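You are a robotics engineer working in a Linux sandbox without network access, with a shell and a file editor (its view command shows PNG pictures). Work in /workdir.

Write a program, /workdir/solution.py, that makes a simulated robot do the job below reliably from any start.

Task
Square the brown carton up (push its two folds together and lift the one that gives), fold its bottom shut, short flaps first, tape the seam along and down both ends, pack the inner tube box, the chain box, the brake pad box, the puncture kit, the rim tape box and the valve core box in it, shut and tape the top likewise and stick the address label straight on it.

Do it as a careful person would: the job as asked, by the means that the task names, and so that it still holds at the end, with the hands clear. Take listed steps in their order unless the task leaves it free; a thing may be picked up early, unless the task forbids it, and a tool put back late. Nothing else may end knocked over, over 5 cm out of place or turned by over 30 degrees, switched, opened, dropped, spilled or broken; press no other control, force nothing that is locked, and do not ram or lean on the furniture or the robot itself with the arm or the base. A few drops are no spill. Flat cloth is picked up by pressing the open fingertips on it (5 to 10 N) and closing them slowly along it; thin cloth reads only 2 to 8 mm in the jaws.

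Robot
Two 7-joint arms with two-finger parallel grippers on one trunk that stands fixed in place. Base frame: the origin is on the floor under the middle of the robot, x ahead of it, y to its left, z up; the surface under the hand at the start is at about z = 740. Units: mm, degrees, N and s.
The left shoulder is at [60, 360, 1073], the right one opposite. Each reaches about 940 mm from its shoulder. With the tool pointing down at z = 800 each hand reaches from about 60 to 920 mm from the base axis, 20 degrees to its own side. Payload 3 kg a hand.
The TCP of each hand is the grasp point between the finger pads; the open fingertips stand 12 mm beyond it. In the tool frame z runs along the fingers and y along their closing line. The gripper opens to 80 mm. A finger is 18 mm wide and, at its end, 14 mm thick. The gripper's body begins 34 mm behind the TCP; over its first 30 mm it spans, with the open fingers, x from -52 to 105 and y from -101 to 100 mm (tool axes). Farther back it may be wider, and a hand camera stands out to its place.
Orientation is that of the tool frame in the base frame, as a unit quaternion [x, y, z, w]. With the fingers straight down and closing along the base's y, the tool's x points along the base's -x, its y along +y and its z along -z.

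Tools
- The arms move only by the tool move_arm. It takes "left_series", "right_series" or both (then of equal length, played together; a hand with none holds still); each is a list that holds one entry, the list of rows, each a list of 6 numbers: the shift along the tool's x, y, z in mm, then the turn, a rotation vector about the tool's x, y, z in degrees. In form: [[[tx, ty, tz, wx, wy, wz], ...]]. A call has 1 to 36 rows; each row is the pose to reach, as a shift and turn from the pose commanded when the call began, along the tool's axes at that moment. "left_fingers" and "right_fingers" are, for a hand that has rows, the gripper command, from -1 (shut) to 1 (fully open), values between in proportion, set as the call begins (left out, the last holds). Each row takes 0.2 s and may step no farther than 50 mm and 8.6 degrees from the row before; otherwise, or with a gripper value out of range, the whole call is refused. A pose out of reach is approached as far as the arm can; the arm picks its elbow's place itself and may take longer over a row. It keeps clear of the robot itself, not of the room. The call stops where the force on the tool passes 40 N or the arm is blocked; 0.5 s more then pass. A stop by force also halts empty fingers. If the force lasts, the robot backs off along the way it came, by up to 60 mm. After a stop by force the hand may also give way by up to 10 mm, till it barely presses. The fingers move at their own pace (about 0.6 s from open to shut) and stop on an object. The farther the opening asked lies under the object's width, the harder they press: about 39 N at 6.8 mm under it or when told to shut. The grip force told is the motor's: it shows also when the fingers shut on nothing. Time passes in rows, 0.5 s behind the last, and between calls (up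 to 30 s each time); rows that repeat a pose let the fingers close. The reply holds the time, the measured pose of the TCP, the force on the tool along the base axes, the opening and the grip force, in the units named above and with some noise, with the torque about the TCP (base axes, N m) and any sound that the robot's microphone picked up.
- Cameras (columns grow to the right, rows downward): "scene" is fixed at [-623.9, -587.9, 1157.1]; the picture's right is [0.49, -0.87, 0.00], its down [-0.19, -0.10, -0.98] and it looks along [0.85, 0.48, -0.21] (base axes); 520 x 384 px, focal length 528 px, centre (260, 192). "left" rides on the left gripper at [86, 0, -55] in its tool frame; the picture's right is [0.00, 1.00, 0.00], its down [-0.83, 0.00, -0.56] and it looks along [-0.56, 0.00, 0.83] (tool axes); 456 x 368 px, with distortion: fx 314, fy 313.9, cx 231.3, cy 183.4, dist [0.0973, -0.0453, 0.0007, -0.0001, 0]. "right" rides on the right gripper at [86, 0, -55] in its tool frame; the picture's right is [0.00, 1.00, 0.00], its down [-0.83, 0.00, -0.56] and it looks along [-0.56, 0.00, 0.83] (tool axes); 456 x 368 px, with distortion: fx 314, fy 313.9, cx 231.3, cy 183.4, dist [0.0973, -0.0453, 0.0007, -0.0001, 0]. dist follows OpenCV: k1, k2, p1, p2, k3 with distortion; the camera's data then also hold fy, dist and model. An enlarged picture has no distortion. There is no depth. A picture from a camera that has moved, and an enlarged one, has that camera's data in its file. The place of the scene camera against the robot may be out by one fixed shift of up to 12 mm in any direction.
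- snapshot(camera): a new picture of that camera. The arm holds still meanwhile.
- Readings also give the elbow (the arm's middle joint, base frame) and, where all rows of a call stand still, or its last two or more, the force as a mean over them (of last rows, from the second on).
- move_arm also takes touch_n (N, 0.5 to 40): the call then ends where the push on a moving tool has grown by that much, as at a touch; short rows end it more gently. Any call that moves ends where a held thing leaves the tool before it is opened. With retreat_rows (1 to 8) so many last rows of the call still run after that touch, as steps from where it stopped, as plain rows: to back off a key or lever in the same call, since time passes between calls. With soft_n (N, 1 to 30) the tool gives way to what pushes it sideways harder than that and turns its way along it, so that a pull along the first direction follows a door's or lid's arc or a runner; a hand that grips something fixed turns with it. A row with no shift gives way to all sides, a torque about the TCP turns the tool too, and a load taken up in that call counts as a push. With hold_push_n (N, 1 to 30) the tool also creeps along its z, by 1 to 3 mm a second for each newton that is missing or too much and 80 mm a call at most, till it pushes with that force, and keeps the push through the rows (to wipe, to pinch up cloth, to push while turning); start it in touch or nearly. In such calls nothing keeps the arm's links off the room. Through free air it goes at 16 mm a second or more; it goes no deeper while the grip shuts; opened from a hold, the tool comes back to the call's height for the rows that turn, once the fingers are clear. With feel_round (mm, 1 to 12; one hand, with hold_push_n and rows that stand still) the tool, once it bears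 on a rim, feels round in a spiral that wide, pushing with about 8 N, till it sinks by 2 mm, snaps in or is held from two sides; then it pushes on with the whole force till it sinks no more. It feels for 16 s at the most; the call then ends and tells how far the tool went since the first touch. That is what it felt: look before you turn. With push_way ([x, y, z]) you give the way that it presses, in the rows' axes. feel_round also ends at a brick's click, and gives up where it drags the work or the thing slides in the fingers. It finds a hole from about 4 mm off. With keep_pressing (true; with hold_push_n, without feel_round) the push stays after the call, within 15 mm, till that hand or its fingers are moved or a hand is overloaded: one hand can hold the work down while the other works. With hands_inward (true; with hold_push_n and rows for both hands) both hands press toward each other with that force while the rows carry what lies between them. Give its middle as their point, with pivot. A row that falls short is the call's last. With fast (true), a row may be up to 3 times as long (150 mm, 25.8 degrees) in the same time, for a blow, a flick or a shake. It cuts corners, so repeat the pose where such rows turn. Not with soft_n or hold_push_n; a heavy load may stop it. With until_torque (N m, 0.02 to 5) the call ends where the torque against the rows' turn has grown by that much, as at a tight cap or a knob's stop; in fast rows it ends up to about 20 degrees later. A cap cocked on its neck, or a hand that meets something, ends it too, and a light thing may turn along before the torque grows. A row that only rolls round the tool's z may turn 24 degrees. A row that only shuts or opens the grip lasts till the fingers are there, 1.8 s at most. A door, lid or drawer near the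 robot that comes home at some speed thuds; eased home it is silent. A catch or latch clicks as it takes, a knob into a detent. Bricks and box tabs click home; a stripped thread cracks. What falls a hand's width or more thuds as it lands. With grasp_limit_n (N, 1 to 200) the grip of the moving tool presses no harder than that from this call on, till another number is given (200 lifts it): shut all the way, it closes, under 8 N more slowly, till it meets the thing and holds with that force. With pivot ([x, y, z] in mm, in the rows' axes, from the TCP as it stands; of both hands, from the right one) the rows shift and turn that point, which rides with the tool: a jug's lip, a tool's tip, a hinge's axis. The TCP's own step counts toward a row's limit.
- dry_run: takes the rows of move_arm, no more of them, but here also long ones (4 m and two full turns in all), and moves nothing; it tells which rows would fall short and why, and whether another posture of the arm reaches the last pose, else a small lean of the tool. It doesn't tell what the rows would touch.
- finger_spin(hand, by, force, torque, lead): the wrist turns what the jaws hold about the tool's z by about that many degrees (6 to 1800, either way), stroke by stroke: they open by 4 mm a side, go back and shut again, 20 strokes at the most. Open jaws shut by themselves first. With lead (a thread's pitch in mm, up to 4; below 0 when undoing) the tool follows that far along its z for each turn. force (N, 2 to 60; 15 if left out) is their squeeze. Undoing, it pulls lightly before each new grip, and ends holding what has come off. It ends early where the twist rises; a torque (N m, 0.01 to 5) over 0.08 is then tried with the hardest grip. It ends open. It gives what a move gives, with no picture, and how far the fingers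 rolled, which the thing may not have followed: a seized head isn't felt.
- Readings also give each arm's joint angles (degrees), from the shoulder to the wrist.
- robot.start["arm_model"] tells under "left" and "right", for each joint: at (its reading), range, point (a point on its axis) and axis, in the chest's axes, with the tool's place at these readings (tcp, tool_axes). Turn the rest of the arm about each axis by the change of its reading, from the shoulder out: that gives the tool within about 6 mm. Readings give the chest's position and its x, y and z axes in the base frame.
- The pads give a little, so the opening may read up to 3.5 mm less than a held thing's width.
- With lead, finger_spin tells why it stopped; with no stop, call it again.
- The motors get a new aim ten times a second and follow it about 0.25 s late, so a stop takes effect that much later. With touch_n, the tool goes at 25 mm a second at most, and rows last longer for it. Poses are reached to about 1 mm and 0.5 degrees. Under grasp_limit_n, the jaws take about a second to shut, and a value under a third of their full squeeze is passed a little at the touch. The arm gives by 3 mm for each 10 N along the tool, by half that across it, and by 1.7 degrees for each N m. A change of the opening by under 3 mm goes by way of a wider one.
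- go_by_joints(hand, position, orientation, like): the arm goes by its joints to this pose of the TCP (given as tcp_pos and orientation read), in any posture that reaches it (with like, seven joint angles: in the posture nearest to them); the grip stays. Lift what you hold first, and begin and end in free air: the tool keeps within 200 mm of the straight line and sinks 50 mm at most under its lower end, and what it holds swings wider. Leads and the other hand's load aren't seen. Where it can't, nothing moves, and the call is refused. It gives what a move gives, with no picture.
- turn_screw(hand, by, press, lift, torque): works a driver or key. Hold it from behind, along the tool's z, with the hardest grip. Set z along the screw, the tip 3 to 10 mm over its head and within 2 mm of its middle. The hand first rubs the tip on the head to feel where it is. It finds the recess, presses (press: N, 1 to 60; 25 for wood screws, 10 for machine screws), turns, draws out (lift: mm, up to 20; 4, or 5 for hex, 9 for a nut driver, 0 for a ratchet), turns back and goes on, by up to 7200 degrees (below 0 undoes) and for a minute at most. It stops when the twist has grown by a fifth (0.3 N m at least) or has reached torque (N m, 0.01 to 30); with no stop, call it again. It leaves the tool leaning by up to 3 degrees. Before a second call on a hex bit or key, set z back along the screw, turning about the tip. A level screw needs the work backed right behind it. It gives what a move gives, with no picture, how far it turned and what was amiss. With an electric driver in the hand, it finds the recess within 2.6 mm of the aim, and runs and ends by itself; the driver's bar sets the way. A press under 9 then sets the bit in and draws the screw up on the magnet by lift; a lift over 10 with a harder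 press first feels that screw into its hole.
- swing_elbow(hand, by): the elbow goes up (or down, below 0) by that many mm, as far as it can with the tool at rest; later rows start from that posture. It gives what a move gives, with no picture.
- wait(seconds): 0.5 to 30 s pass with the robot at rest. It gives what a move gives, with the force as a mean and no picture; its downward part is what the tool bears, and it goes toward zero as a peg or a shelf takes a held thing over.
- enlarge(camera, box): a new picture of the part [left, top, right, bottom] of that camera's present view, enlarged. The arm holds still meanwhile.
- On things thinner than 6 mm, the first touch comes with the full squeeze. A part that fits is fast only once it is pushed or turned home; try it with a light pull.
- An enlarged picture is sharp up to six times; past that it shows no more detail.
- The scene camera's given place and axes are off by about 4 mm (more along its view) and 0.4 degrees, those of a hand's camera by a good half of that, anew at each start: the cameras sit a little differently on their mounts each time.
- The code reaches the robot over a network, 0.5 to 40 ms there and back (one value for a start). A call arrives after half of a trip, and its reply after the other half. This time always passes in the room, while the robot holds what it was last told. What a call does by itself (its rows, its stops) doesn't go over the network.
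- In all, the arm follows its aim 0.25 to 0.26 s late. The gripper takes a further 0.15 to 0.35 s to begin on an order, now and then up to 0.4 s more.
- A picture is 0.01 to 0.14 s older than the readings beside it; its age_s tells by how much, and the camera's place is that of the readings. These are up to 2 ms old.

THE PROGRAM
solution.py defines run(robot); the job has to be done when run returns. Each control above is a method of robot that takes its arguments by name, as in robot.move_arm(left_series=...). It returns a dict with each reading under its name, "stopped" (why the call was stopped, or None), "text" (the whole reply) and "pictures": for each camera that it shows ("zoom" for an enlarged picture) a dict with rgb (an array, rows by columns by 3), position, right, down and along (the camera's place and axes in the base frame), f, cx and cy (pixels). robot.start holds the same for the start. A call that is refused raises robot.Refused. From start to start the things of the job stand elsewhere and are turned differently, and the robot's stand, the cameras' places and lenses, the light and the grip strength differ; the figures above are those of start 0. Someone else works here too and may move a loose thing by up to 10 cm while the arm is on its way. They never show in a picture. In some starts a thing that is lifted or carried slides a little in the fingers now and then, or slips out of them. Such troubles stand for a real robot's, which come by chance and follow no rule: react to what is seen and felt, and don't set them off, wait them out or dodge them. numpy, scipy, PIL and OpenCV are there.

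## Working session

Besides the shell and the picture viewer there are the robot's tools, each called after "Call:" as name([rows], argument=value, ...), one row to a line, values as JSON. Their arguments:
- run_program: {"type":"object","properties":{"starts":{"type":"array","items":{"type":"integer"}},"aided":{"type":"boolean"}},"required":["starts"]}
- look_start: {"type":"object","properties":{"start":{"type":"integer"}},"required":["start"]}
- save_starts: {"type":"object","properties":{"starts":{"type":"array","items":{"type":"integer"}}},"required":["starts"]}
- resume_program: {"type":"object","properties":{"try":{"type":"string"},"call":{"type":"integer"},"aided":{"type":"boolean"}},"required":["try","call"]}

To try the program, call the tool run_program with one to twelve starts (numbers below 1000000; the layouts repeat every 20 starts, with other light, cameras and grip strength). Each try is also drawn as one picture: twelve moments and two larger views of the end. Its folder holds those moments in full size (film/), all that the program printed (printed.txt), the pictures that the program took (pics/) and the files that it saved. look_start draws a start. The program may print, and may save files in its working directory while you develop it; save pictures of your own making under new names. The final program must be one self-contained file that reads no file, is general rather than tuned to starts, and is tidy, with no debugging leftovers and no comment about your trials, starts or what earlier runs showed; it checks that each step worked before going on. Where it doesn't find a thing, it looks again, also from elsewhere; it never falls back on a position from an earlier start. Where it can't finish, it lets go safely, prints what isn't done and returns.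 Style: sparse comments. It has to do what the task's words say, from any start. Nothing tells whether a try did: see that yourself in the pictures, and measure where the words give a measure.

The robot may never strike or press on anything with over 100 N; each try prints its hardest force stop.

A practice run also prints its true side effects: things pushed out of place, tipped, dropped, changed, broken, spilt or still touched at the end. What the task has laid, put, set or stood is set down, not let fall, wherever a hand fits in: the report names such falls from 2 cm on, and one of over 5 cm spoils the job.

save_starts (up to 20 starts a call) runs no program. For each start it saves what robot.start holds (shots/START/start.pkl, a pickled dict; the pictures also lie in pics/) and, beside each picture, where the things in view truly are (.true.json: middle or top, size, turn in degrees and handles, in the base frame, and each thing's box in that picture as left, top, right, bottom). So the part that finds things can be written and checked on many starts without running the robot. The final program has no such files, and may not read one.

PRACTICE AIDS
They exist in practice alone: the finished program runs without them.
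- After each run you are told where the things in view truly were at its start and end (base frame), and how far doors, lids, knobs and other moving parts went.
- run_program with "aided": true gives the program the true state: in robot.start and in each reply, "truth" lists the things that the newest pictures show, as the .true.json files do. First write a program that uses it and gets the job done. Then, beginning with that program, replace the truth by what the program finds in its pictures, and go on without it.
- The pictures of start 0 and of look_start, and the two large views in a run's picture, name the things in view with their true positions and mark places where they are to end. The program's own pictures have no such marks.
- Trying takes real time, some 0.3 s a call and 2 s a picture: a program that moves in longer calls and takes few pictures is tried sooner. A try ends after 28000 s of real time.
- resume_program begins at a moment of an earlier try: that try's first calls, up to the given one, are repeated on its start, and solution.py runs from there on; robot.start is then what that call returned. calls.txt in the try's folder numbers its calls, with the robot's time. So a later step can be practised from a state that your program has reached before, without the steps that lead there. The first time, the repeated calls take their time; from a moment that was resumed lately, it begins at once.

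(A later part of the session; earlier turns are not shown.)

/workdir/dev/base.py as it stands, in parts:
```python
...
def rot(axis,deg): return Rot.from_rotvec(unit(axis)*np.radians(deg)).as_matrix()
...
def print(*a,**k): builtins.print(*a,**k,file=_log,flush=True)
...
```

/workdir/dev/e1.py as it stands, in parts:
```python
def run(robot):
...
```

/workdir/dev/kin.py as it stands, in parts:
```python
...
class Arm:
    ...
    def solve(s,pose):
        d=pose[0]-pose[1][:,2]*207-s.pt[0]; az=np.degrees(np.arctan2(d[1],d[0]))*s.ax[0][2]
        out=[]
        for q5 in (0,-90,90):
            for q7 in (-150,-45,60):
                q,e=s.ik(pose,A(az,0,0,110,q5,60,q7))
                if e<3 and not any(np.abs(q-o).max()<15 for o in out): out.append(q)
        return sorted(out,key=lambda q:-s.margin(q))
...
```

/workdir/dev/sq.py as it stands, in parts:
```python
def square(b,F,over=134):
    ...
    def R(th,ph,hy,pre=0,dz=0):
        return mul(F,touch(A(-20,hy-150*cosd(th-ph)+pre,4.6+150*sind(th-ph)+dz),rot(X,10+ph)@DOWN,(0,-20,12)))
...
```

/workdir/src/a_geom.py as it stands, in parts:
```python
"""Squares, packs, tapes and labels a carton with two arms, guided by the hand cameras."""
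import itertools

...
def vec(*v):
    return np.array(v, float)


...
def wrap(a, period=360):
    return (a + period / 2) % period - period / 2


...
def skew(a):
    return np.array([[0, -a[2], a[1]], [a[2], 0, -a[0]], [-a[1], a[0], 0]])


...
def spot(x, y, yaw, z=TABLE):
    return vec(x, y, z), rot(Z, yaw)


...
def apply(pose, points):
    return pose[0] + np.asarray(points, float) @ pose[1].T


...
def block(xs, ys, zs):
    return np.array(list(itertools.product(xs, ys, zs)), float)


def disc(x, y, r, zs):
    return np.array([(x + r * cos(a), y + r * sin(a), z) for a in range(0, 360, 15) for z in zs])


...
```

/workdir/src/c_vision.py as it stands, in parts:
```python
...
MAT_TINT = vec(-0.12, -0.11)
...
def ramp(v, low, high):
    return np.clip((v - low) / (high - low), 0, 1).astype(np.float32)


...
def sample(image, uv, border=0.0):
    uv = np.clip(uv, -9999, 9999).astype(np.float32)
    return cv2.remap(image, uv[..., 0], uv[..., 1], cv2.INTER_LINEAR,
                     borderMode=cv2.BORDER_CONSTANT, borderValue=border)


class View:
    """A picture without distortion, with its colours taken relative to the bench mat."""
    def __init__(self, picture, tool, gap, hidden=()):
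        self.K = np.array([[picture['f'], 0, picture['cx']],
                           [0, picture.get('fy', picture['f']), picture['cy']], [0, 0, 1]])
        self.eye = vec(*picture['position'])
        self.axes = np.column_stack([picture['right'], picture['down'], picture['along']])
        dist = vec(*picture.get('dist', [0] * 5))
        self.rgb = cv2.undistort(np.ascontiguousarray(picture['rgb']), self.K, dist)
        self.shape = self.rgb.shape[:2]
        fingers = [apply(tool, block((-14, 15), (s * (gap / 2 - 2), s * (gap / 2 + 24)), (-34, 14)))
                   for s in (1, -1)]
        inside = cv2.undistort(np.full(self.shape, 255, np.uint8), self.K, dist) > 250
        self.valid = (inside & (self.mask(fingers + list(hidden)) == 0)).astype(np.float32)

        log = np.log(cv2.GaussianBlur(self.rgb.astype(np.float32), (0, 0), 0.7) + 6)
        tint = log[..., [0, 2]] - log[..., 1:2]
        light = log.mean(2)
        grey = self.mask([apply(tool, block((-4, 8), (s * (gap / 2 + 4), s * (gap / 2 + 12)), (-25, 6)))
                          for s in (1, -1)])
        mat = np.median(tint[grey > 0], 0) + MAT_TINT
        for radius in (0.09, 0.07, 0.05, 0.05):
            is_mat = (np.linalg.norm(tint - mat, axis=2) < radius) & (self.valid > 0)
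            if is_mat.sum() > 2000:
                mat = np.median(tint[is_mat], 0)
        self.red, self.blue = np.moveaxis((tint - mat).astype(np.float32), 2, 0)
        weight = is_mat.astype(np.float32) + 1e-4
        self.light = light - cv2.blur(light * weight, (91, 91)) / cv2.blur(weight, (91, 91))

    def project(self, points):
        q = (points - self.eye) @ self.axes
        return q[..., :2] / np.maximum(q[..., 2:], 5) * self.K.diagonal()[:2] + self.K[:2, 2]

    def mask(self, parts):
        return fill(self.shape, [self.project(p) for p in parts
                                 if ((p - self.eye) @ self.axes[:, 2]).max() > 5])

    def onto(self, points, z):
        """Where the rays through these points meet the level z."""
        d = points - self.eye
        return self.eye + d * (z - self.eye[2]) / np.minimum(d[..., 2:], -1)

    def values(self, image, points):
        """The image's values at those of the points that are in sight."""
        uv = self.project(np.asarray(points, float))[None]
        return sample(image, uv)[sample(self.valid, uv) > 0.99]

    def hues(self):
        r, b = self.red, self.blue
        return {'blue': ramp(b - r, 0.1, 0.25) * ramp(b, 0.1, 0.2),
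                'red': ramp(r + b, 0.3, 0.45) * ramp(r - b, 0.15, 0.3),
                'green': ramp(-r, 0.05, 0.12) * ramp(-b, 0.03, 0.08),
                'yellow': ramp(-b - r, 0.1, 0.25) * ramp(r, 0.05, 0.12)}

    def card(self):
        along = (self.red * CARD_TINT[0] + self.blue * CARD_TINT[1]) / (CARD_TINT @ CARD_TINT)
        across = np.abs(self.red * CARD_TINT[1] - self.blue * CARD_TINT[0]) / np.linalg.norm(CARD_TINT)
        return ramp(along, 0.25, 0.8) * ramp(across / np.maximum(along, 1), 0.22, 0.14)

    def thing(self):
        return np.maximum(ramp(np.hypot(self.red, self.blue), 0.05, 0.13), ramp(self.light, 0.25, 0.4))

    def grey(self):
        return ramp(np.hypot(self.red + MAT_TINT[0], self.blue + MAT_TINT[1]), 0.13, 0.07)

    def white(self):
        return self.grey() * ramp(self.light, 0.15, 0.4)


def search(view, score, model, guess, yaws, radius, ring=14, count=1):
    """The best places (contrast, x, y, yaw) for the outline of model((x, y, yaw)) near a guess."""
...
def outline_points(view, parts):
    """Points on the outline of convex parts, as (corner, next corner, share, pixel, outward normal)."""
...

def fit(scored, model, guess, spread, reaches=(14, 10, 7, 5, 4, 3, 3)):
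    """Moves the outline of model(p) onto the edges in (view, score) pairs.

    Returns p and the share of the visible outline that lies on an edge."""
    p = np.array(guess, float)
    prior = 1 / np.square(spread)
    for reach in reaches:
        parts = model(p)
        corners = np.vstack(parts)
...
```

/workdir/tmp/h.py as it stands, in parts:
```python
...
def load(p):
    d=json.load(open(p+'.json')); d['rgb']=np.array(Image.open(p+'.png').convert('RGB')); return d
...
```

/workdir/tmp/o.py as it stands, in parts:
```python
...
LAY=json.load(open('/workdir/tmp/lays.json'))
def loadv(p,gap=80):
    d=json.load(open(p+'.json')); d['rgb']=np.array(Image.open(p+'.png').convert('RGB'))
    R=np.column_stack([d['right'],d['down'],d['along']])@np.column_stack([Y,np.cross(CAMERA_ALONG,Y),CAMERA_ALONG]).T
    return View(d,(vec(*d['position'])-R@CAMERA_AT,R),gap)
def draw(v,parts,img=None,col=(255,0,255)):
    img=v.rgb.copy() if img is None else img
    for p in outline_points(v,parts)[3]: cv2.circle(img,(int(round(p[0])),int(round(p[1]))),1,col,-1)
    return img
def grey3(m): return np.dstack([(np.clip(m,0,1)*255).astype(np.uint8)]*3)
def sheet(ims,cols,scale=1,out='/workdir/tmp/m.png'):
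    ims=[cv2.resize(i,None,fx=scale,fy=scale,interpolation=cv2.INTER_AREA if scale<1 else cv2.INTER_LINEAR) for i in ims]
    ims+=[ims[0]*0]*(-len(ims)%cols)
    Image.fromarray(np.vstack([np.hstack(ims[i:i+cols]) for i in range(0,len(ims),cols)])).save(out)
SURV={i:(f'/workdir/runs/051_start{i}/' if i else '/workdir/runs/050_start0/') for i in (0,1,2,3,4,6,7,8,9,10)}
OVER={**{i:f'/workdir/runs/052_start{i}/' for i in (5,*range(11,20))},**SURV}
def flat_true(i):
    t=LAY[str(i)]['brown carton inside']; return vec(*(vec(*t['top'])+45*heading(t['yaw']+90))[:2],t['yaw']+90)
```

View /workdir/tmp/m.png

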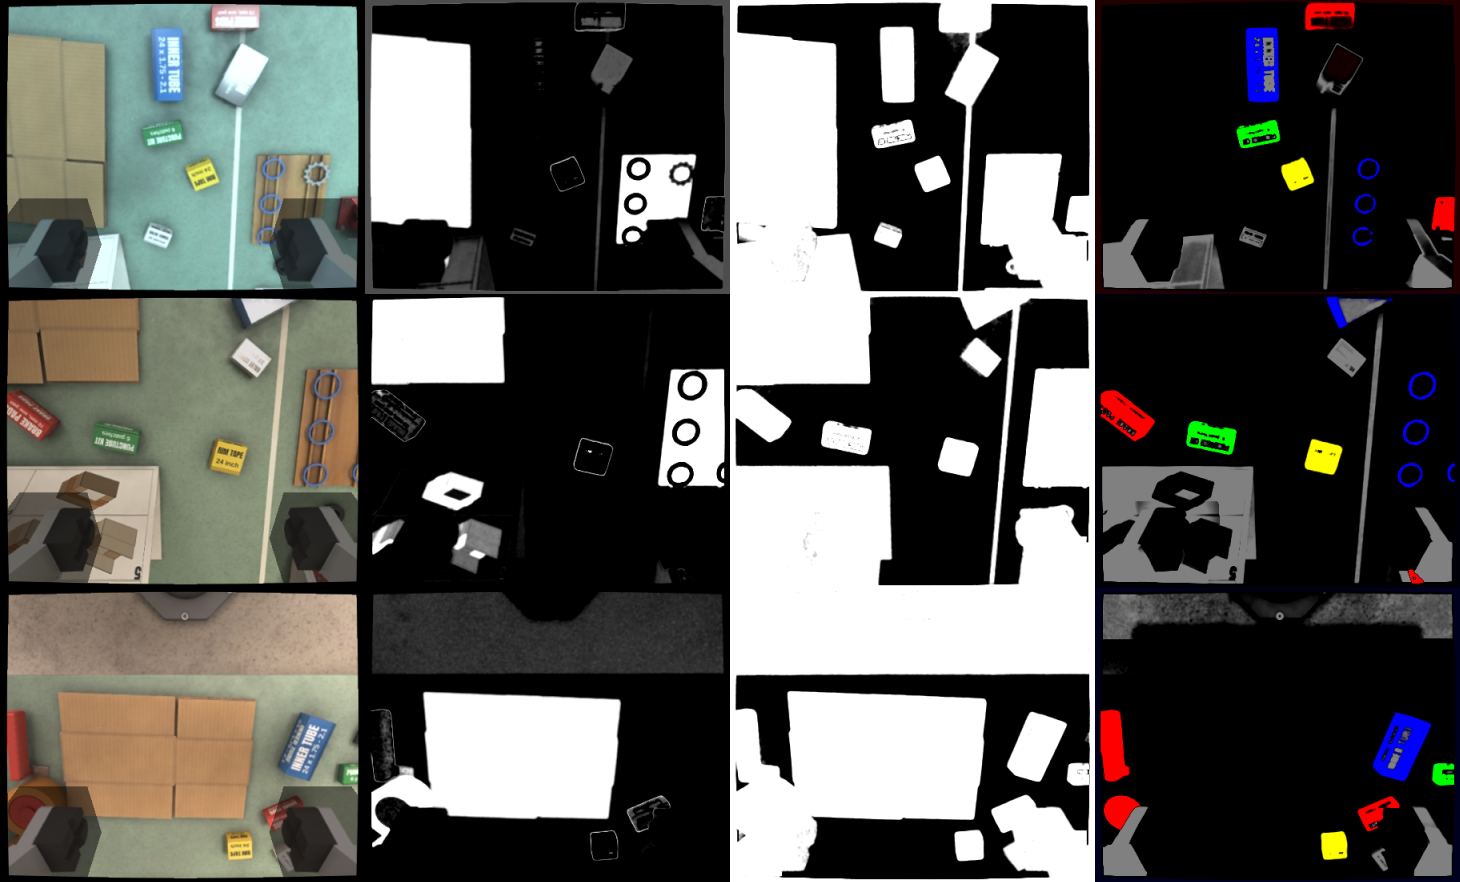

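```bash
cd /workdir; python3 - <<'E'
s=open('src/c_vision.py').read()
s=s.replace("""        self.red, self.blue = np.moveaxis((tint - mat).astype(np.float32), 2, 0)
        weight = is_mat.astype(np.float32) + 1e-4
        self.light = light - cv2.blur(light * weight, (91, 91)) / cv2.blur(weight, (91, 91))
""","""        tint[np.median(self.rgb, 2) > 247] = mat - MAT_TINT
        self.red, self.blue = np.moveaxis((tint - mat).astype(np.float32), 2, 0)
        light -= np.median(light[is_mat] if is_mat.any() else light)
        weight = is_mat.astype(np.float32)
        self.light = light - cv2.blur(light * weight, (91, 91)) / (cv2.blur(weight, (91, 91)) + 0.02)
""")
s=s.replace("block((-14, 15), (s * (gap / 2 - 2), s * (gap / 2 + 24)), (-34, 14))","block((-14, 13), (s * (gap / 2 - 2), s * (gap / 2 + 24)), (-34, 14))")
open('src/c_vision.py','w').write(s)
E
cat > tmp/t2.py <<'E'
exec(open('/workdir/tmp/o.py').read())
# shape calibration of gun and flat carton
def gunshape(G):
    def m(p): return [apply(G,block(p[0:2],p[2:4],(-p[4],p[4]))),apply(G,disc(p[5],p[6],p[7],(p[8],)))]
    return m
I=[];P=[]
for i,d in SURV.items():
    t=LAY[str(i)]['red tape gun']; R=rot(Z,t['yaw']); G=(vec(*t['centre'][:2],770)+R@vec(140,-48,0),R)
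    vs=[loadv(d+n) for n in('gun','tools','oR','oM')]
    p,q=fit([(v,v.hues()['red']) for v in vs],gunshape(G),[-295,-168,19,41,14,-103,60,34,27],[20,20,9,9,3,9,9,9,3]); print(i,p,round(q,2)); P.append(p)
    if i<2: I.append(draw(vs[0],gunshape(G)(p)))
print(np.median(P,0)); P=[]
for i,d in SURV.items():
    F=spot(*flat_true(i))
    def m(p): return [apply(F,np.vstack([block(p[0:2],(p[2],),(0,p[4])),block(p[0:2],(p[3],),(0,p[4]))]))]
    vs=[loadv(d+n) for n in('flat','tools','oR','oM')]
    p,q=fit([(v,v.card()) for v in vs],m,[-126,126,-260,110,7],[9,9,9,9,.1]); print(i,p,round(q,2)); P.append(p)
    if i<2: I.append(draw(vs[0],m(p)))
print(np.median(P,0)); P=[]
for i,d in SURV.items():
    t=LAY[str(i)]['address label']; F=spot(*t['centre'][:2],t['yaw']+90,815)
    def m(p): return [apply(F,block(p[0:2],p[2:4],(0,)))]
    vs=[loadv(d+n) for n in('label',)]
    p,q=fit([(v,v.white()) for v in vs],m,[-57,57,-38,38],[9,9,9,9]); print(i,p,round(q,2)); P.append(p)
    if i<2: I.append(draw(vs[0],m(p)))
print(np.median(P,0))
sheet(I,3)
E
python3 tmp/t2.py
```

```text
0 [-295.3 -164.    16.3   38.8   11.9 -105.9   55.3   37.1   23. ] 0.98
1 [-294.2 -163.1   19.8   42.3   12.5 -104.6   57.5   37.3   25.9] 0.99
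2 [-288.  -159.9   18.4   39.9   16.5 -101.    55.2   37.    21.1] 0.96
3 [-295.2 -163.5   18.2   40.4   11.4 -106.    56.5   37.    22.2] 0.97
4 [-294.6 -163.7   22.8   45.    15.7 -105.3   60.    37.1   28.7] 0.9
6 [-296.  -165.6   20.2   42.3   13.8 -106.6   58.1   37.3   25.8] 0.99
7 [-295.4 -165.4   20.1   41.4   15.  -106.4   57.    37.2   24.4] 0.99
8 [-295.3 -163.9   18.7   40.6   13.2 -105.7   56.1   37.1   24.8] 0.99
9 [-289.6 -160.4   20.2   42.    13.3 -101.8   56.9   37.    21.1] 0.91
10 [-291.6 -160.4   15.9   38.6    7.9 -103.1   55.1   37.1   19.2] 0.91
[-294.9 -163.6   19.3   41.    13.2 -105.5   56.7   37.1   23.7]
0 [-130.   126.4 -261.3  105.9    7. ] 0.77
1 [-129.2  128.9 -261.1  108.8    7. ] 0.74
2 [-123.   131.8 -259.8  104.4    7. ] 0.95
3 [-129.5  125.1 -259.2  105.9    7. ] 0.88
4 [-130.4  127.4 -256.   112.6    7. ] 0.6
6 [-129.9  128.  -260.3  109.4    7. ] 0.8
7 [-129.3  126.9 -259.7  108.     7. ] 0.91
8 [-127.9  128.8 -259.2  109.1    7. ] 0.83
9 [-122.9  131.8 -259.6  107.3    7. ] 0.84
10 [-126.5  126.7 -260.   103.8    7. ] 0.87
[-129.3  127.7 -259.7  107.7    7. ]
0 [-59.2  55.6 -40.7  36.2] 1.0
1 [-58.7  57.5 -38.9  38.9] 1.0
2 [-53.6  59.7 -39.   37.1] 1.0
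3 [-57.9  55.8 -38.1  38. ] 0.99
4 [-58.9  58.9 -36.8  41.8] 1.0
6 [-60.   56.6 -38.8  39.2] 1.0
7 [-59.3  56.1 -39.7  37.5] 1.0
8 [-58.1  56.9 -38.9  38.1] 1.0
9 [-54.6  58.5 -37.2  38.7] 0.99
10 [-57.2  55.1 -39.1  36.1] 1.0
[-58.4  56.7 -38.9  38.1]
```

View /workdir/tmp/m.png

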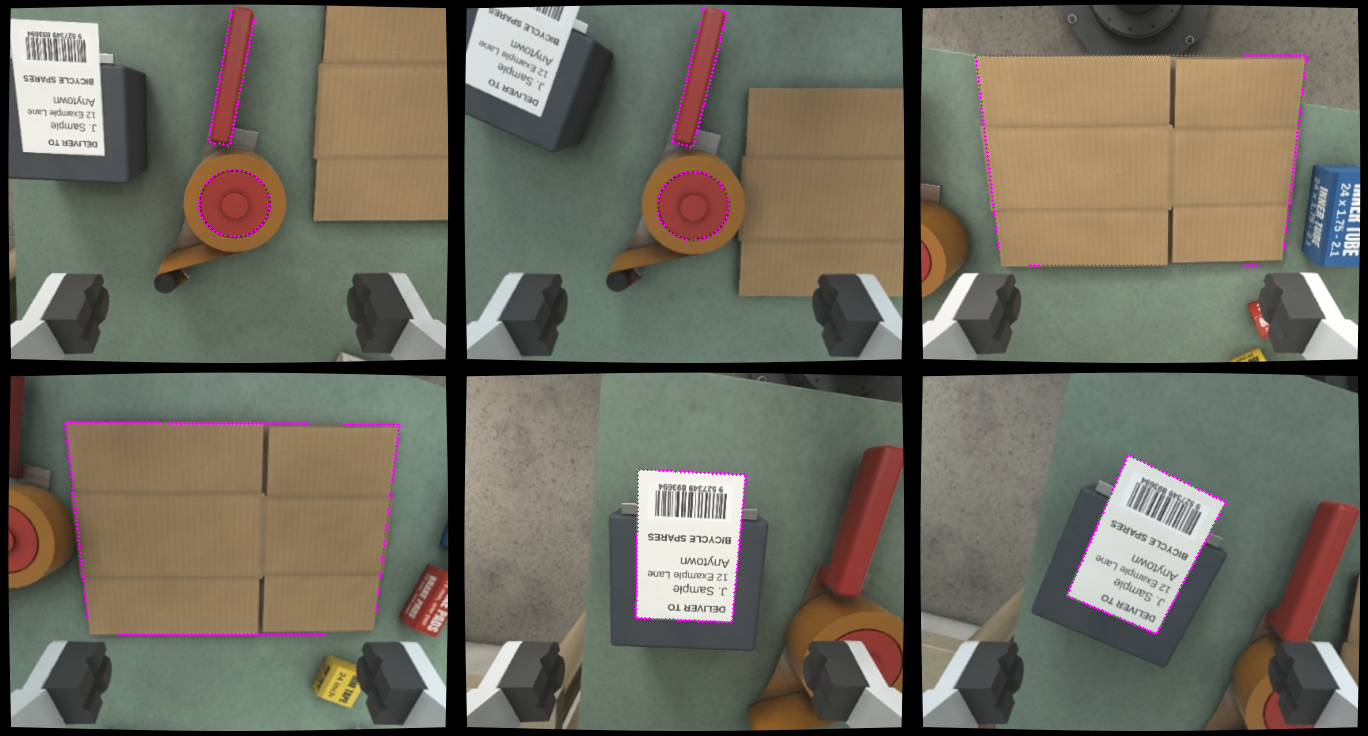

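```bash
cd /workdir; python3 - <<'E'
import pickle,numpy as np
np.set_printoptions(precision=2,suppress=True,linewidth=150)
s=pickle.load(open('shots/2/start.pkl','rb'))
print(s.keys())
for h in('left','right'):
    m=s['arm_model'][h]; print(h,m['range'],m['at']); print(np.array(m['axis']).T); print(np.array(m['point']).T, m['tcp'])
E
head -c 1200 runs/045_start2/calls.txt; tail -3 runs/045_start2/calls.txt | cut -c1-200; cat runs/045_start2/log.txt | cut -c1-170 | sed -n '38,100p'
```

```text
dict_keys(['stopped', 'text', 'time_s', 'left_tcp_pos', 'left_orientation', 'left_ft_force', 'left_torque', 'left_finger_gap', 'left_grasp_force', 'left_joint angles', 'left_elbow', 'right_tcp_pos', 'right_orientation', 'right_ft_force', 'right_torque', 'right_finger_gap', 'right_grasp_force', 'right_joint angles', 'right_elbow', 'chest position', 'chest axes', 'pictures', 'arm_model'])
left [[-164.0, 164.0], [-99.0, 99.0], [-164.0, 164.0], [6.0, 174.0], [-164.0, 164.0], [-33.0, 179.0], [-209.0, 119.0]] [-1.91, -37.2, 3.88, 165.29, 2.98, 51.89, -0.63]
[[ 0.   -0.03  0.6   0.02 -0.79 -0.01  0.  ]
 [ 0.    1.    0.02  1.   -0.01  1.    0.  ]
 [-1.    0.   -0.8   0.04  0.62 -0.    1.  ]]
[[  60.    60.  -131.   -65.3  287.8  287.8  375.7]
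 [ 360.   360.   353.6  350.3  350.   350.   351. ]
 [   0.     0.   251.7  301.5  129.3  129.3   22.3]] [375.7, 351.0, -77.7]
right [[-164.0, 164.0], [-99.0, 99.0], [-164.0, 164.0], [6.0, 174.0], [-164.0, 164.0], [-33.0, 179.0], [-209.0, 119.0]] [31.78, 0.44, 4.68, 127.75, -0.05, 51.8, 36.48]
[[ 0.   -0.53  0.01 -0.59  0.63 -0.59  0.  ]
 [ 0.    0.85  0.    0.8   0.47  0.8   0.  ]
 [ 1.    0.    1.    0.   -0.62 -0.   -1.  ]]
[[  60.    60.    62.1  128.4  412.1  412.1  482.8]
 [-360.  -360.  -358.7 -309.7  -99.9  -99.9  -47.6]
 [   0.     0.   316.   315.4  142.8  142.8   35.8]] [482.8, -47.6, -64.2]
1 3.0 s move_arm
2 4.8 s move_arm
3 6.1 s move_arm
4 8.4 s move_arm
5 12.0 s move_arm
6 12.0 s snapshot
7 17.4 s move_arm
8 17.4 s snapshot
9 19.9 s move_arm
10 19.9 s snapshot
11 24.1 s move_arm
12 24.1 s snapshot
13 26.2 s move_arm
14 27.4 s move_arm
15 27.4 s snapshot
16 31.1 s move_arm
17 32.8 s move_arm
18 34.8 s move_arm
19 36.1 s move_arm
20 37.4 s move_arm
21 37.5 s snapshot
22 41.0 s move_arm
23 41.0 s snapshot
24 42.2 s move_arm
25 43.5 s move_arm
26 45.6 s move_arm
27 46.9 s move_arm
28 46.9 s snapshot
29 48.1 s move_arm
30 50.8 s move_arm
31 51.9 s move_arm
32 51.9 s snapshot
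33 54.9 s move_arm
34 54.9 s snapshot
35 57.1 s move_arm
36 57.1 s snapshot
37 60.0 s move_arm
38 60.0 s snapshot
39 63.2 s move_arm
40 63.2 s snapshot
41 66.6 s move_arm
42 66.6 s snapshot
43 70.2 s move_arm
44 70.2 s snapshot
45 73.9 s move_arm
46 73.9 s snapshot
47 77.7 s move_arm
48 77.7 s snapshot
49 81.7 s move_arm
50 81.7 s snapshot
51 85.7 s move_arm
52 85.7 s snapshot
53 86.8 s move_arm
54 85.4 s snapshot
55 86.9 s move_arm
56 90.7 s move_arm
57 90.7 s snapshot
58 93.8 s move_arm
59 93.8 s snapshot
60 97.2 s move_arm
61 97.2 s snapshot
62 100.6 s move_arm
63 100.6 s snapshot
64 104.2 s mov418 634.8 s move_arm
419 634.8 s snapshot
420 634.8 s snapshot
54 L [376.9   1.2 891.5] [0.5 0.2 1.1] R [ 408.6 -266.5 1073.8] [ 0.5 -0.3 -3.8]
    C[476.0, -6.0, 792.0] y-133.0 t90 btf=55.3 bw=92.6 ftf=55.3 ltf=88.8 rtf=88.8 rw=87.4
65 L [376.9   0.9 882.2] [ 0.6 -2.4  4.1] R [ 408.6 -266.6 1073.8] [-1.2 -0.5 -4.1]
    C[476.0, -6.0, 792.0] y-133.0 t90 btf=65.7 bw=92.6 ftf=65.7 rbf=89.7 rtf=89 rw=87.4
77 L [377.9   0.9 870.4] [-0.2 -1.4  4.5] R [ 408.5 -266.5 1073.8] [ 0.9  0.4 -2.8]
    C[476.0, -6.0, 792.0] y-133.0 t90 btf=77.6 bw=92.6 ftf=77.3 rbf=89.7 rtf=89.4 rw=87.4
90 L [377.    1.6 858.5] [1.3 0.  5.4] R [ 408.6 -266.5 1073.8] [ 0.5 -0.8 -4.9]
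    C[476.0, -6.0, 792.0] y-133.0 t90 btf=88.6 bw=92.6 ftf=88.6 rbf=89.7 rtf=89.7 rw=87.4
-4 L [377.1   1.5 856.7] [-1.4  0.9  9. ] R [ 408.4 -266.5 1073.9] [-0.2  0.6 -3.1]
    C[476.0, -6.0, 792.0] y-133.0 t90 btf=90.3 bw=92.6 ftf=90.3 rbf=89.7 rtf=90 rw=87.4
-6 L [377.2   1.5 856.5] [-4.3  2.2 16.5] R [ 408.3 -266.4 1073.9] [ 0.3  1.  -4.8]
    C[476.0, -6.0, 792.0] y-133.0 t90 btf=90.3 bw=92.6 ftf=90.3 rbf=89.7 rtf=90 rw=87.4
in [134.1  -1.5 -49.6] F [-1.4  0.8  0.7] T 0.17 L [-0.5  4.2 17.8] 22.1
129.5 [131.8  -1.5 -49.6] F [-0.6  0.3  0.5] T 0.08 L [-1.7  3.2 17.2] 22.1
127.0 [128.9  -1.1 -49.9] F [-0.1 -0.9 -0.2] T 0.09 L [-0.5  3.6 16.8] 22.1
124.5 [127.5  -1.3 -50.6] F [1.3 0.  0.7] T -0.13 L [-1.5  2.9 17.6] 22.1
122.0 [127.1  -0.6 -51.5] F [3.6 0.2 0.3] T -0.47 L [-1.6  4.2 18.3] 22.1
119.5 [127.   -0.6 -51. ] F [ 4.9  0.6 -0.1] T -0.71 L [-1.5  4.1 17.5] 22.1
up [126.2  -0.4   0.6] F [ 3.8  0.7 -0.4] T -0.72 L [-1.8  3.4 17.1] 22.1
arc [114.4   0.1  15.8] F [2.1 1.  5.2] T -0.19 L [-0.9  3.1 16.6] 22.1
    C[476.0, -6.0, 792.0] y-133.0 t90 btf=90.3 bw=92.6 ftf=90.3 rbf=89.7 rtf=90 rw=87.4
100 [101.   -0.7  16.5] F [0.8 0.2 7. ] T 0.20 L [-1.3  3.9 16.4] 22.1
88 [89.3 -1.3 16.4] F [0.9 0.3 6.9] T 0.21 L [-0.5  5.  17.1] 22.1
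76 [78.  -1.1 16.2] F [ 0.3 -0.3 11.7] T 0.21 L [-0.4  2.8 17.9] 22.1
    C[476.0, -6.0, 792.0] y-133.0 t90 btf=90.3 bw=92.6 ftf=90.3 ltf=90 rtf=90 rw=87.4
    C[476.0, -6.0, 792.0] y-133.0 t90 bbf=90 btf=90.3 bw=92.6 ftf=90.3 ltf=90 rtf=90
40 [40.7 -1.1 16.3] F [ 0.4 -0.3  7.4] T 0.18 L [-1.  -0.8 25.1] 22.1
0 [ 0.6 -1.  16.2] F [0.1 0.4 8.2] T 0.02 L [-1.4  0.  26. ] 22.1
-40 [-37.   -1.4  16.1] F [ 0.7 -0.   8.4] T -0.22 L [-1.4 -0.4 24.5] 22.1
-80 [-77.9  -1.2  16. ] F [ 0.6 -0.3  6.4] T -0.44 L [-0.4 -0.5 24.7] 22.1
-104 [-102.5    0.2   15.5] F [0.4 0.2 5.3] T -0.36 L [-1.5 -0.6 24.9] 22.1
corner [-133.8    0.4  -26.6] F [ 0.1 -0.4  0.7] T 0.23 L [-0.8  0.3 25.5] 22.1
-133.5 [-131.5    0.7  -26.8] F [ 0.1 -0.2 -0.7] T 0.33 L [-0.5  0.7 25.2] 22.1
-132.0 [-130.6   -0.2  -26.3] F [-0.4  0.  -0.4] T 0.26 L [-1.1  0.1 25. ] 22.1
-130.5 [-129.    -0.2  -26.5] F [ 0.6 -0.2  0.5] T 0.28 L [-1.4  0.3 25.3] 22.1
-129.0 [-127.2   -0.3  -25.9] F [-0.1  0.2 -0.1] T 0.28 L [-1.4 -0.4 25.3] 22.1
-127.5 [-127.1   -0.5  -26.7] F [-0.6  0.4  0.3] T 0.34 L [-1.   0.3 25.9] 22.1
-126.0 [-126.9    0.1  -27.8] F [-3.1 -0.7  1.3] T 0.56 L [ 0.3  0.4 25.7] 22.1
-21 [-127.     0.1  -22. ] F [-3.   0.2 -0.9] T 0.65 L [-1.  -0.5 25.3] 22.1
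-27 [-126.7    0.7  -26.8] F [-3.7 -0.9  1.5] T 0.63 L [-1.2 -1.  24.5] 22.1
-34 [-126.6    1.   -33.7] F [-5.4  0.3  0.6] T 0.64 L [-0.4  0.4 25.3] 22.1
-42 [-126.6    1.   -42.1] F [-2.   0.5  1.5] T 0.50 L [-0.4  0.  25.4] 22.1
-50 [-126.5    1.7  -50.8] F [-4.8 -0.5  1.4] T 0.72 L [-0.  -0.6 25. ] 22.1
 right [ 239.1 -145.2  922. ] z [-0.73, 0.68, 0.0] F [-2.9 -3.8 -2.8] T [-0.54, 0.48, 0.09] gap 22.1 39.3 q [39, 16, -27, 152, 57, 104, -47] | None
50 [-126.8   -0.2  -49.8] F [-3.   0.9  0.3] T 0.69 L [-1.4  0.  24.8] 22.1
44 [-126.8    0.1  -50.7] F [-3.1  0.1 -1. ] T 0.75 L [-0.6  0.4 26.1] 22.1
40 [-127.2   -0.   -50.3] F [-3.3 -0.3 -1.3] T 0.81 L [-0.7  1.  25.6] 22.1
36 [-128.7   -0.3  -51.2] F [-5.3 -0.3  0.3] T 1.01 L [-0.3  0.3 25.2] 22.1
32 [-129.3    1.1  -49.8] F [-10.4  -2.    7.8] T 0.98 L [-1.6  0.1 23.8] 22.2
28 [-133.     1.9  -49.2] F [-11.6  -1.    7. ] T 1.07 L [ 0.6 -1.2 24.8] 22.2
24 [-135.6    1.7  -48.4] F [-8.4 -0.4  7.4] T 0.73 L [-0.4  0.2 25. ] 22.4
20 [-139.8    1.1  -47.2] F [-12.5  -0.3  14.4] T 1.02 L [ 0.5 -0.1 23.5] 22.4
out [-158.2   -1.9  -49.6] F [-0.1  0.4 -0.2] T 0.16 L [-1.9 -0.8 27.1] 22.0
up [-158.2   -1.1   82.9] F [-0.4  0.1  0.2] T 0.20 L [-1.  -1.2 27. ] 22.0
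    C[476.0, -6.0, 792.0] y-133.0 t90 bbf=90 btf=90.3 bw=92.6 ftf=90.2 ltf=90 rtf=90
STOP stopped in row 6 (right hand): the force on the tool changed by as much as was asked; the 
    C[476.0, -5.0, 792.0] y-133.0 t90 bbf=90 btf=90.3 bw=92.6 fbf=90 ftf=90.2 ltf=90 lw=87.4 red tape gun[452.0, -253.0, 769.0] y-1.0 t0
    C[476.0, -5.0, 792.0] y-133.0 t90 bbf=90 btf=90.3 bw=92.6 fbf=90 ftf=90.2 ltf=90 lw=87.4
```

```bash
cd /workdir; python3 - <<'E'
s=open('src/c_vision.py').read()
a=s.index('def fit(scored')
s=s[:a]+'''def fit(sights, guess, spread, reaches=(14, 10, 7, 5, 4, 3, 3)):
    """Moves the outline of model(p) onto the score's edges, for each (view, score, model) in sights.

    Returns p and the share of the visible outline that lies on an edge."""
    p = np.array(guess, float)
    prior = 1 / np.square(spread)
    nudges = np.diag(np.minimum(spread, 5) / 5)
    for reach in reaches:
        offsets = np.arange(-reach - 2.75, reach + 3, 0.5)
        where = offsets[6:-5] - 0.25
        shapes, J, gaps, strength = {}, [], [], []
        for view, score, model in sights:
            if model not in shapes:
                shapes[model] = model(p), np.array([np.vstack(model(p + e)) for e in nudges])
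            parts, nudged = shapes[model]
            first, second, share, pixel, normal = outline_points(view, parts)
            if not len(pixel):
                continue
            line = pixel[:, None] + offsets[:, None] * normal[:, None]
            total = np.pad(np.cumsum(sample(score, line), 1), ((0, 0), (1, 0)))
            drop = (2 * total[:, 6:-6] - total[:, :-12] - total[:, 12:]) / 6
            drop *= sample(view.valid, line)[:, 11:] > 0.99
            k = np.argmax(drop * (1 - 0.35 * (where / reach) ** 2), 1)
            gaps.append(where[k])
            strength.append(drop[np.arange(len(k)), k])
            moved = (view.project(nudged) - view.project(np.vstack(parts))) / nudges.diagonal()[:, None, None]
            J.append(((moved[:, first] * (1 - share) + moved[:, second] * share) * normal).sum(2).T)
        if not J:
            return p, 0.0
        J, gaps, strength = np.vstack(J), np.concatenate(gaps), np.concatenate(strength)
        move = np.zeros(len(p))
        for scale in (reach, reach / 2, reach / 3):
            w = 0.2 * ramp(strength, 0.2, 0.5) / (1 + ((gaps - J @ move) / scale) ** 2) ** 2
            move = np.linalg.solve(J.T @ (J * w[:, None]) + np.diag(prior), J.T @ (w * gaps) + prior * (guess - p))
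        p += move
    return p, np.sum((np.abs(gaps - J @ move) < 2.5) & (strength > 0.3)) / max(len(gaps), 25)


def find(views, scorer, model, yaws, near=None, radius=330, ring=14, count=1):
    """Candidates (merit, (x, y, yaw)) for a rigid thing, near a place or anywhere in the views."""
    sights = [(view, scorer(view), model) for view in views]
    rough = []
    for view, score, _ in sights:
        guess = view.onto(view.eye + view.axes[:, 2], TABLE)[:2] if near is None else vec(*near[:2])
        rough += [(*hit, view, score) for hit in search(view, score, model, guess, yaws, radius, ring, count)]
    found = []
    for _, x, y, _, view, score in sorted(rough, key=lambda hit: -hit[0])[:2 * count + 1]:
        contrast, *p = search(view, score, model, vec(x, y), yaws, 30, ring)[0]
        p, share = fit(sights, p, (15, 15, 10), (8, 6, 4, 3, 3))
        found.append((share * min(1, contrast / 0.55), p))
    return sorted(found, key=lambda hit: -hit[0])

'''
open('src/c_vision.py','w').write(s)
E
cat > src/d_things.py <<'E'

# ---------------------------------------------------------------- the things of the job

GOODS = {  # size (long, wide, high) and hue, in the order of packing
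    'puncture kit': ((75, 40, 22), 'green'),
    'rim tape box': ((50, 50, 24), 'yellow'),
    'valve core box': ((50, 34, 24), None),
    'brake pad box': ((78, 36, 30), 'red'),
    'inner tube box': ((115, 50, 42), 'blue'),
    'chain box': ((95, 55, 28), None),
}
LABEL_Z = TABLE + 75
GUN_Z = TABLE + 30
RIM_BOTTOM_UP, RIM_UPRIGHT = 177, 101
HINGE = {'long': (Y, 75, 0, 76, 3.5), 'short': (X, 110, -4, 72, 1)}  # outward, offset, drop, length, face


def rigid(*parts, z=TABLE):
    return lambda p: [apply(spot(*p[:3], z), part) for part in parts]


# The flat carton's origin is the middle of its lower long wall; x runs toward the top flaps.
flat_model = rigid(np.vstack([block((-127, 127), (-259,), (4, 12)), block((-127, 127), (-42,), (12,))]),
                   block((-127, 127), (-108, 108), (0, 3.5)),
                   np.vstack([block((-122, 122), (108,), (3, 7)), block((-122, 122), (-40,), (12,))]))
# The gun's origin is its roller; only the red handle and hub are modelled.
GUN_RED = block((-294, -163), (19.5, 41), (-13, 13)), disc(-105, 57, 37, (24,))
gun_model = rigid(*GUN_RED, z=GUN_Z)
label_model = rigid(block((-57, 57), (-38, 38), (0,)), z=LABEL_Z)
leaflet_model = rigid(np.vstack([block((0,), (-210, 210), (0,)), block((193,), (-210, 210), (265,))]))


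def box_model(size, z=TABLE):
    return rigid(block((-size[0] / 2, size[0] / 2), (-size[1] / 2, size[1] / 2), (0, size[2])), z=z)


def box_score(hue):
    def score(view):
        other = [v for name, v in view.hues().items() if name != hue] + [view.card() * (hue != 'yellow')]
        return view.thing() * (1 - cv2.medianBlur(np.max(other, 0), 5))
    return score


def red_score(view):
    return view.hues()['red']


def flap_frame(kind, side, rim, a):
    """Hinge point, outward, along the flap and out of its outer face, for a flap folded inward by a."""
    axis, offset, drop = HINGE[kind][:3]
    out = side * axis
    return out * offset + (rim + drop) * Z, out, Z * cos(a) - out * sin(a), out * cos(a) + Z * sin(a)


FLAPS = (('short', 1), ('short', -1), ('long', 1), ('long', -1))


def carton_model(rim):
    """The standing carton for p = (x, y, yaw, shear, the four angles of its upper FLAPS); x runs along the seam."""
    def model(p):
        parts = [block((-113.5, 113.5), (-78.5, 78.5), (1, rim - 1))]
        for (kind, side), a in zip(FLAPS, p[4:]):
            hinge, out, along, face = flap_frame(kind, side, rim, a)
            half = 108 if kind == 'long' else 73
            parts.append(hinge + block((-half, half), (0, HINGE[kind][3]), (0, 3.5)) @ [skew(Z) @ out, along, face])
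        shear = np.array([[1, 0, 0], [sin(p[3]), 1, 0], [0, 0, 1]])
        return [apply(spot(*p[:3]), part @ shear) for part in parts]
    return model


def tube_model(p):
    """The squared carton lying on its long wall, for p = (x, y, yaw, shear)."""
    ends = [(s * 113.5 + z * sin(p[3]), z * cos(p[3])) for s in (1, -1) for z in (0, 157)]
    return [apply(spot(*p[:3]), [(x, y, z) for x in (-125, 125) for y, z in ends])]


def find_box(views, name, near=None, radius=330, taken=(), size=None):
    """The place (x, y, yaw) of a box on the bench, or None."""
    size, hue = size or GOODS[name][0], GOODS[name][1]
    model = box_model(size)
    best = None
    for merit, p in find(views, box_score(hue), model, np.arange(0, 180, 12.), near, radius, 9, 3):
        if hue:
            inside = [(v.hues()[hue], v.mask(model(p)) * v.valid > 0) for v in views]
            merit *= 0.72 + 0.28 * ramp(max(h[m].sum() / max(m.sum(), 300) for h, m in inside), 0, 0.3)
        if merit > (best[0] if best else 0.5) and all(np.linalg.norm(p[:2] - q[:2]) > 35 for q in taken):
            best = merit, p
    return best and best[1]


def find_flat(views, near=None):
    """The place of the flat carton; the slit between its upper flaps tells the two ends apart."""
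    merit, p = find(views, View.card, flat_model, np.arange(0, 180, 6.), near)[0]
    turned = vec(*apply(spot(*p), (0, -150, 0))[:2], p[2] - 180)

    def slit(q):
        lines = [[v.values(v.light, apply(spot(*q), block((-110, -90, -70, 70, 90, 110), (y,), (12,))))
                  for y in range(-47, -32)] for v in views]
        return min([np.ptp([np.mean(s) for s in line]) * -1 for line in lines if min(map(len, line)) > 2] + [0])
    p, share = fit([(v, v.card(), flat_model) for v in views], min(p, turned, key=slit), (9, 9, 5), (6, 4, 3))
    return p if min(merit, share) > 0.45 else None


def find_gun(views, near=None):
    merit, p = find(views, red_score, gun_model, np.arange(-180, 180, 6.), near, 400 if near is None else 150)[0]
    return p if merit > 0.5 else None


def find_label(views, near=None):
    merit, p = find(views, View.white, label_model, np.arange(-90, 90, 8.), near, 330 if near is None else 150, count=2)[0]
    return vec(*p[:2], wrap(p[2], 180)) if merit > 0.6 else None


def find_leaflet(views, near):
    hits = [(*search(v, v.grey(), leaflet_model, near, np.arange(-30, 31, 5.), 200, 25)[0], v) for v in views]
    contrast, x, y, yaw, view = max(hits, key=lambda hit: hit[0])
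    p = search(view, view.grey(), leaflet_model, vec(x, y), np.arange(-30, 31, 3.), 60, 25)[0][1:]
    p, _ = fit([(v, v.thing(), leaflet_model) for v in views], p, (30, 30, 10), (20, 14, 8, 5))
    return p if contrast > 0.15 else None


def find_edge(views):
    """How far ahead the bench begins."""
    xs, begins = np.arange(100., 600, 2), []
    for view in views:
        mat = (1 - view.thing()) * view.valid
        for y in view.eye[1] + np.arange(-150, 151, 30):
            line = sample(mat, view.project(block(xs, (y,), (TABLE,)))[None])[0] > 0.7
            runs = np.flatnonzero(np.convolve(line, np.ones(8), 'valid') == 8)
            begins += list(xs[runs[:1]])
    return np.percentile(begins, 20)

E
cat > tmp/t3.py <<'E'
exec(open('/workdir/tmp/o.py').read())
def err(p,t,per=180,off=0):
    return 'None' if p is None else '%.0f,%.0f,%.0f'%(p[0]-t['centre'][0],p[1]-t['centre'][1],wrap(p[2]-t['yaw']+off,per))
for i in map(int,sys.argv[1:]):
    d=OVER[i]; T=LAY[str(i)]; t0=time.time()
    vs=[loadv(d+n) for n in('oL','oM','oR')+(('g0',) if i in SURV else ())]
    p=find_flat(vs); ft=flat_true(i); o=[i,'flat',None if p is None else np.r_[p[:2]-ft[:2],wrap(p[2]-ft[2])]]
    g=find_gun(vs); o+=['gun',err(None if g is None else [*apply(spot(*g),(-140,48,0))[:2],g[2]],T['red tape gun'],360)]
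    o+=['lab',err(find_label(vs),T['address label'],180,90)]
    l=find_leaflet(vs,ft[:2]+(290,-40)); o+=['leaf',err([*apply(spot(*l),(96,0,0))[:2],l[2]],T['leaflet'],180,90) if 'leaflet' in T and l is not None else l,'edge',find_edge(vs)]
    tk=[]
    for n in sorted(GOODS,key=lambda n:GOODS[n][1] is None):
        p=find_box(vs,n,taken=tk); o.append(n[:2]+' '+err(p,T[n],90 if 'rim' in n else 180))
        if p is not None: tk.append(p)
    print(*o,'%.0fs'%(time.time()-t0),flush=True)
E
(python3 tmp/t3.py 0 1 2 3 4 5 6 7 8 9 > tmp/o1 2>&1 & python3 tmp/t3.py 10 11 12 13 14 15 16 17 18 19 > tmp/o2 2>&1; wait); cat tmp/o1 tmp/o2
```

```text
0 flat [-1.8 -1.   0. ] gun -2,-2,1 lab -3,-3,1 leaf None edge 298.0 pu -1,-3,-1 ri -5,-2,-4 br -3,-2,1 in -2,-4,-0 va -0,-2,0 ch -1,-2,-1 51s
1 flat [-0.1 -3.2 -0.2] gun 1,0,-0 lab -1,-1,0 leaf None edge 300.0 pu 2,-3,1 ri -2,-2,2 br 0,-2,1 in -2,-5,-0 va 4,-5,-3 ch -0,-3,-0 52s
2 flat [ 1.3 -1.3  0.6] gun 4,-1,0 lab 4,1,-0 leaf None edge 246.0 pu 0,-2,-4 ri -3,-3,-3 br 1,-1,-1 in -3,-0,0 va -3,-1,0 ch -3,-0,-1 50s
3 flat [ 0.9 -0.4 -1.1] gun -2,0,0 lab -1,0,1 leaf None edge 348.0 pu 4,0,0 ri 5,0,-4 br 5,0,-5 in 2,-0,-1 va 4,-1,-1 ch 3,-0,-1 48s
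4 flat [-1.6  1.4  0.1] gun 0,3,-1 lab -1,1,-1 leaf None edge 248.0 pu -2,2,-2 ri 2,1,-0 br -4,-1,4 in 0,-1,-0 va -2,-1,1 ch -0,-4,-1 46s
5 flat [-0.8  3.   0.4] gun -0,3,0 lab -1,2,0 leaf None edge 306.0 pu -2,-1,-1 ri -4,1,0 br -0,-4,0 in -3,-0,0 va -2,-1,2 ch -3,-1,-1 30s
6 flat [-0.6  1.3 -0.4] gun -2,1,0 lab -3,-1,-0 leaf None edge 346.0 pu 1,0,0 ri 2,0,-1 br None in 0,0,0 va 2,1,0 ch 1,1,0 32s
7 flat [-0.8  0.  -0.5] gun -3,0,0 lab -4,-0,-0 leaf None edge 346.0 pu -1,-2,-1 ri -2,-1,1 br -3,-2,6 in -2,-2,0 va 0,-2,-2 ch -1,-2,0 31s
8 flat [-0.2 -0.2 -0.2] gun -1,-1,-0 lab -2,-1,-0 leaf None edge 398.0 pu -0,-3,-1 ri None br 1,-4,5 in 0,-4,-0 va 1,-2,-1 ch -1,-2,-0 27s
9 flat [ 1.6 -1.3  0.6] gun 2,2,0 lab 1,3,1 leaf None edge 346.0 pu 0,-1,-1 ri -4,-8,0 br -2,-4,5 in 0,-5,-1 va -2,-4,0 ch 222,-145,-56 20s
10 flat [-0.2 -1.1  0. ] gun 0,0,1 lab 0,1,-0 leaf None edge 348.0 pu -0,-0,-0 ri -1,-4,-3 br -2,-2,-1 in -0,-1,0 va 1,-0,-1 ch 0,-0,-0 52s
11 flat [-0.5  0.5  0.2] gun -1,-1,-0 lab -2,-2,-1 leaf None edge 396.0 pu -1,-1,-0 ri 0,-4,-1 br -1,-1,6 in 1,-2,-1 va -1,-1,0 ch 2,-1,1 41s
12 flat [-1.2  1.6 -0.1] gun 1,2,-0 lab -0,4,-0 leaf None edge 310.0 pu 0,-3,-0 ri -1,-0,-3 br -1,-2,-4 in 0,-1,0 va 1,-1,-1 ch -2,-1,-0 38s
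13 flat [-1.4 -0.8  0.2] gun -0,1,1 lab -1,1,-0 leaf None edge 308.0 pu -1,-3,-0 ri -3,-4,-2 br -162,-665,3 in -0,-1,3 va 1,-1,1 ch 490,-439,-34 37s
14 flat [-3.3  0.5  0. ] gun -1,0,0 lab -3,-1,0 leaf None edge 308.0 pu -2,0,-0 ri -3,0,-4 br -4,-2,2 in -3,0,-0 va -1,3,-3 ch -4,2,-0 39s
15 flat [-2.2 -2.1  0.6] gun 0,-2,0 lab 1,-2,-0 leaf None edge 310.0 pu -2,-3,-1 ri -5,-4,-1 br -5,-4,-0 in -1,-4,0 va -2,-2,-0 ch -3,-1,-0 34s
16 flat [-2.9  0.4 -0.4] gun -2,0,0 lab -3,-1,-1 leaf None edge 446.0 pu -2,3,-0 ri -1,2,-4 br -2,-2,-3 in -2,-1,0 va -1,-1,-0 ch -1,-1,3 31s
17 flat [-2.4 -1.2  0.5] gun -2,-2,-0 lab -3,-3,-1 leaf None edge 308.0 pu -6,2,-1 ri -6,-2,-0 br -4,-1,4 in -4,2,2 va -6,4,2 ch -4,2,2 27s
18 flat [ 0.2 -0.2 -0.8] gun -2,0,1 lab -2,0,0 leaf None edge 398.0 pu 1,-1,-0 ri -335,88,20 br 4,-2,-3 in 1,-2,1 va 1,0,2 ch None 26s
19 flat [-3.7 -2.2 -0.3] gun -2,-2,0 lab None leaf None edge 308.0 pu -4,-4,-0 ri -3,-2,4 br -2,-1,-2 in -0,-2,2 va 1,1,-0 ch 0,2,0 23s
```

```bash
cd /workdir; python3 - <<'E'
s=open('src/c_vision.py').read()
for n in('hues','card','thing','grey','white'):
    s=s.replace("    def %s(self):"%n,"    @functools.cached_property\n    def %s(self):"%n)
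s=s.replace("self.grey()","self.grey")
open('src/c_vision.py','w').write(s)
s=open('src/a_geom.py').read().replace("import itertools","import functools\nimport itertools"); open('src/a_geom.py','w').write(s)
s=open('src/d_things.py').read()
for n in('hues','card','thing','grey','white'): s=s.replace(".%s()"%n,"."+n)
s=s.replace("View.card,","lambda v: v.card,").replace("View.white,","lambda v: v.white,")
open('src/d_things.py','w').write(s)
E
cat > tmp/t4.py <<'E'
exec(open('/workdir/tmp/o.py').read())
import cProfile,pstats
I=[]
for i,n,f in((7,'brake pad box','brak'),(3,'brake pad box','brak'),(9,'rim tape box','rim'),(0,'rim tape box','rim'),(2,'puncture kit','punc'),(1,'valve core box','valv')):
    v=loadv(OVER[i]+f); t=LAY[str(i)][n]; p=find_box([v],n,t['centre'],100); print(p,t['centre'],t['yaw'])
    m=box_model(GOODS[n][0])(p); c=v.project(vec(*t['centre'])).astype(int)
    cr=lambda im: im[c[1]-65:c[1]+65,c[0]-80:c[0]+80]
    I+=[cr(draw(v,m)),cr(grey3(box_score(GOODS[n][1])(v)))]
sheet(I,4,2)
vs=[loadv(OVER[2]+n) for n in('oL','oM','oR')]
cProfile.run("find_flat(vs);find_gun(vs);find_box(vs,'chain box');find_label(vs)",'/tmp/pr'); pstats.Stats('/tmp/pr').sort_stats('tottime').print_stats(6)
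E
python3 tmp/t4.py | cut -c1-150
```

```text
[729.8  80.8  55.4] [733.0, 84.0, 755.0] -125.0
[742.7 303.1 141.4] [741.0, 302.0, 755.0] -36.0
[499.8 361.3   1.9] [502.0, 363.0, 752.0] 92.0
[669.2 269.8  37.9] [671.0, 271.0, 752.0] 128.0
[635.1 167.4  76.8] [638.0, 167.0, 751.0] -103.0
[764.6 179.9  62.7] [762.0, 182.0, 752.0] -117.0
Mon Dec 21 23:24:09 2026    /tmp/pr

         183017 function calls (182574 primitive calls) in 11.368 seconds

   Ordered by: internal time
   List reduced from 183 to 6 due to restriction <6>

   ncalls  tottime  percall  cumtime  percall filename:lineno(function)
      874    8.532    0.010    8.532    0.010 {matchTemplate}
      874    0.529    0.001    0.529    0.001 {dilate}
      253    0.298    0.001    0.298    0.001 {method 'argmax' of 'numpy.ndarray' objects}
     1199    0.289    0.000    0.291    0.000 /workdir/src/c_vision.py:69(project)
       30    0.244    0.008   10.617    0.354 /workdir/src/c_vision.py:114(search)
     3102    0.175    0.000    0.175    0.000 {method 'reduce' of 'numpy.ufunc' objects}
```

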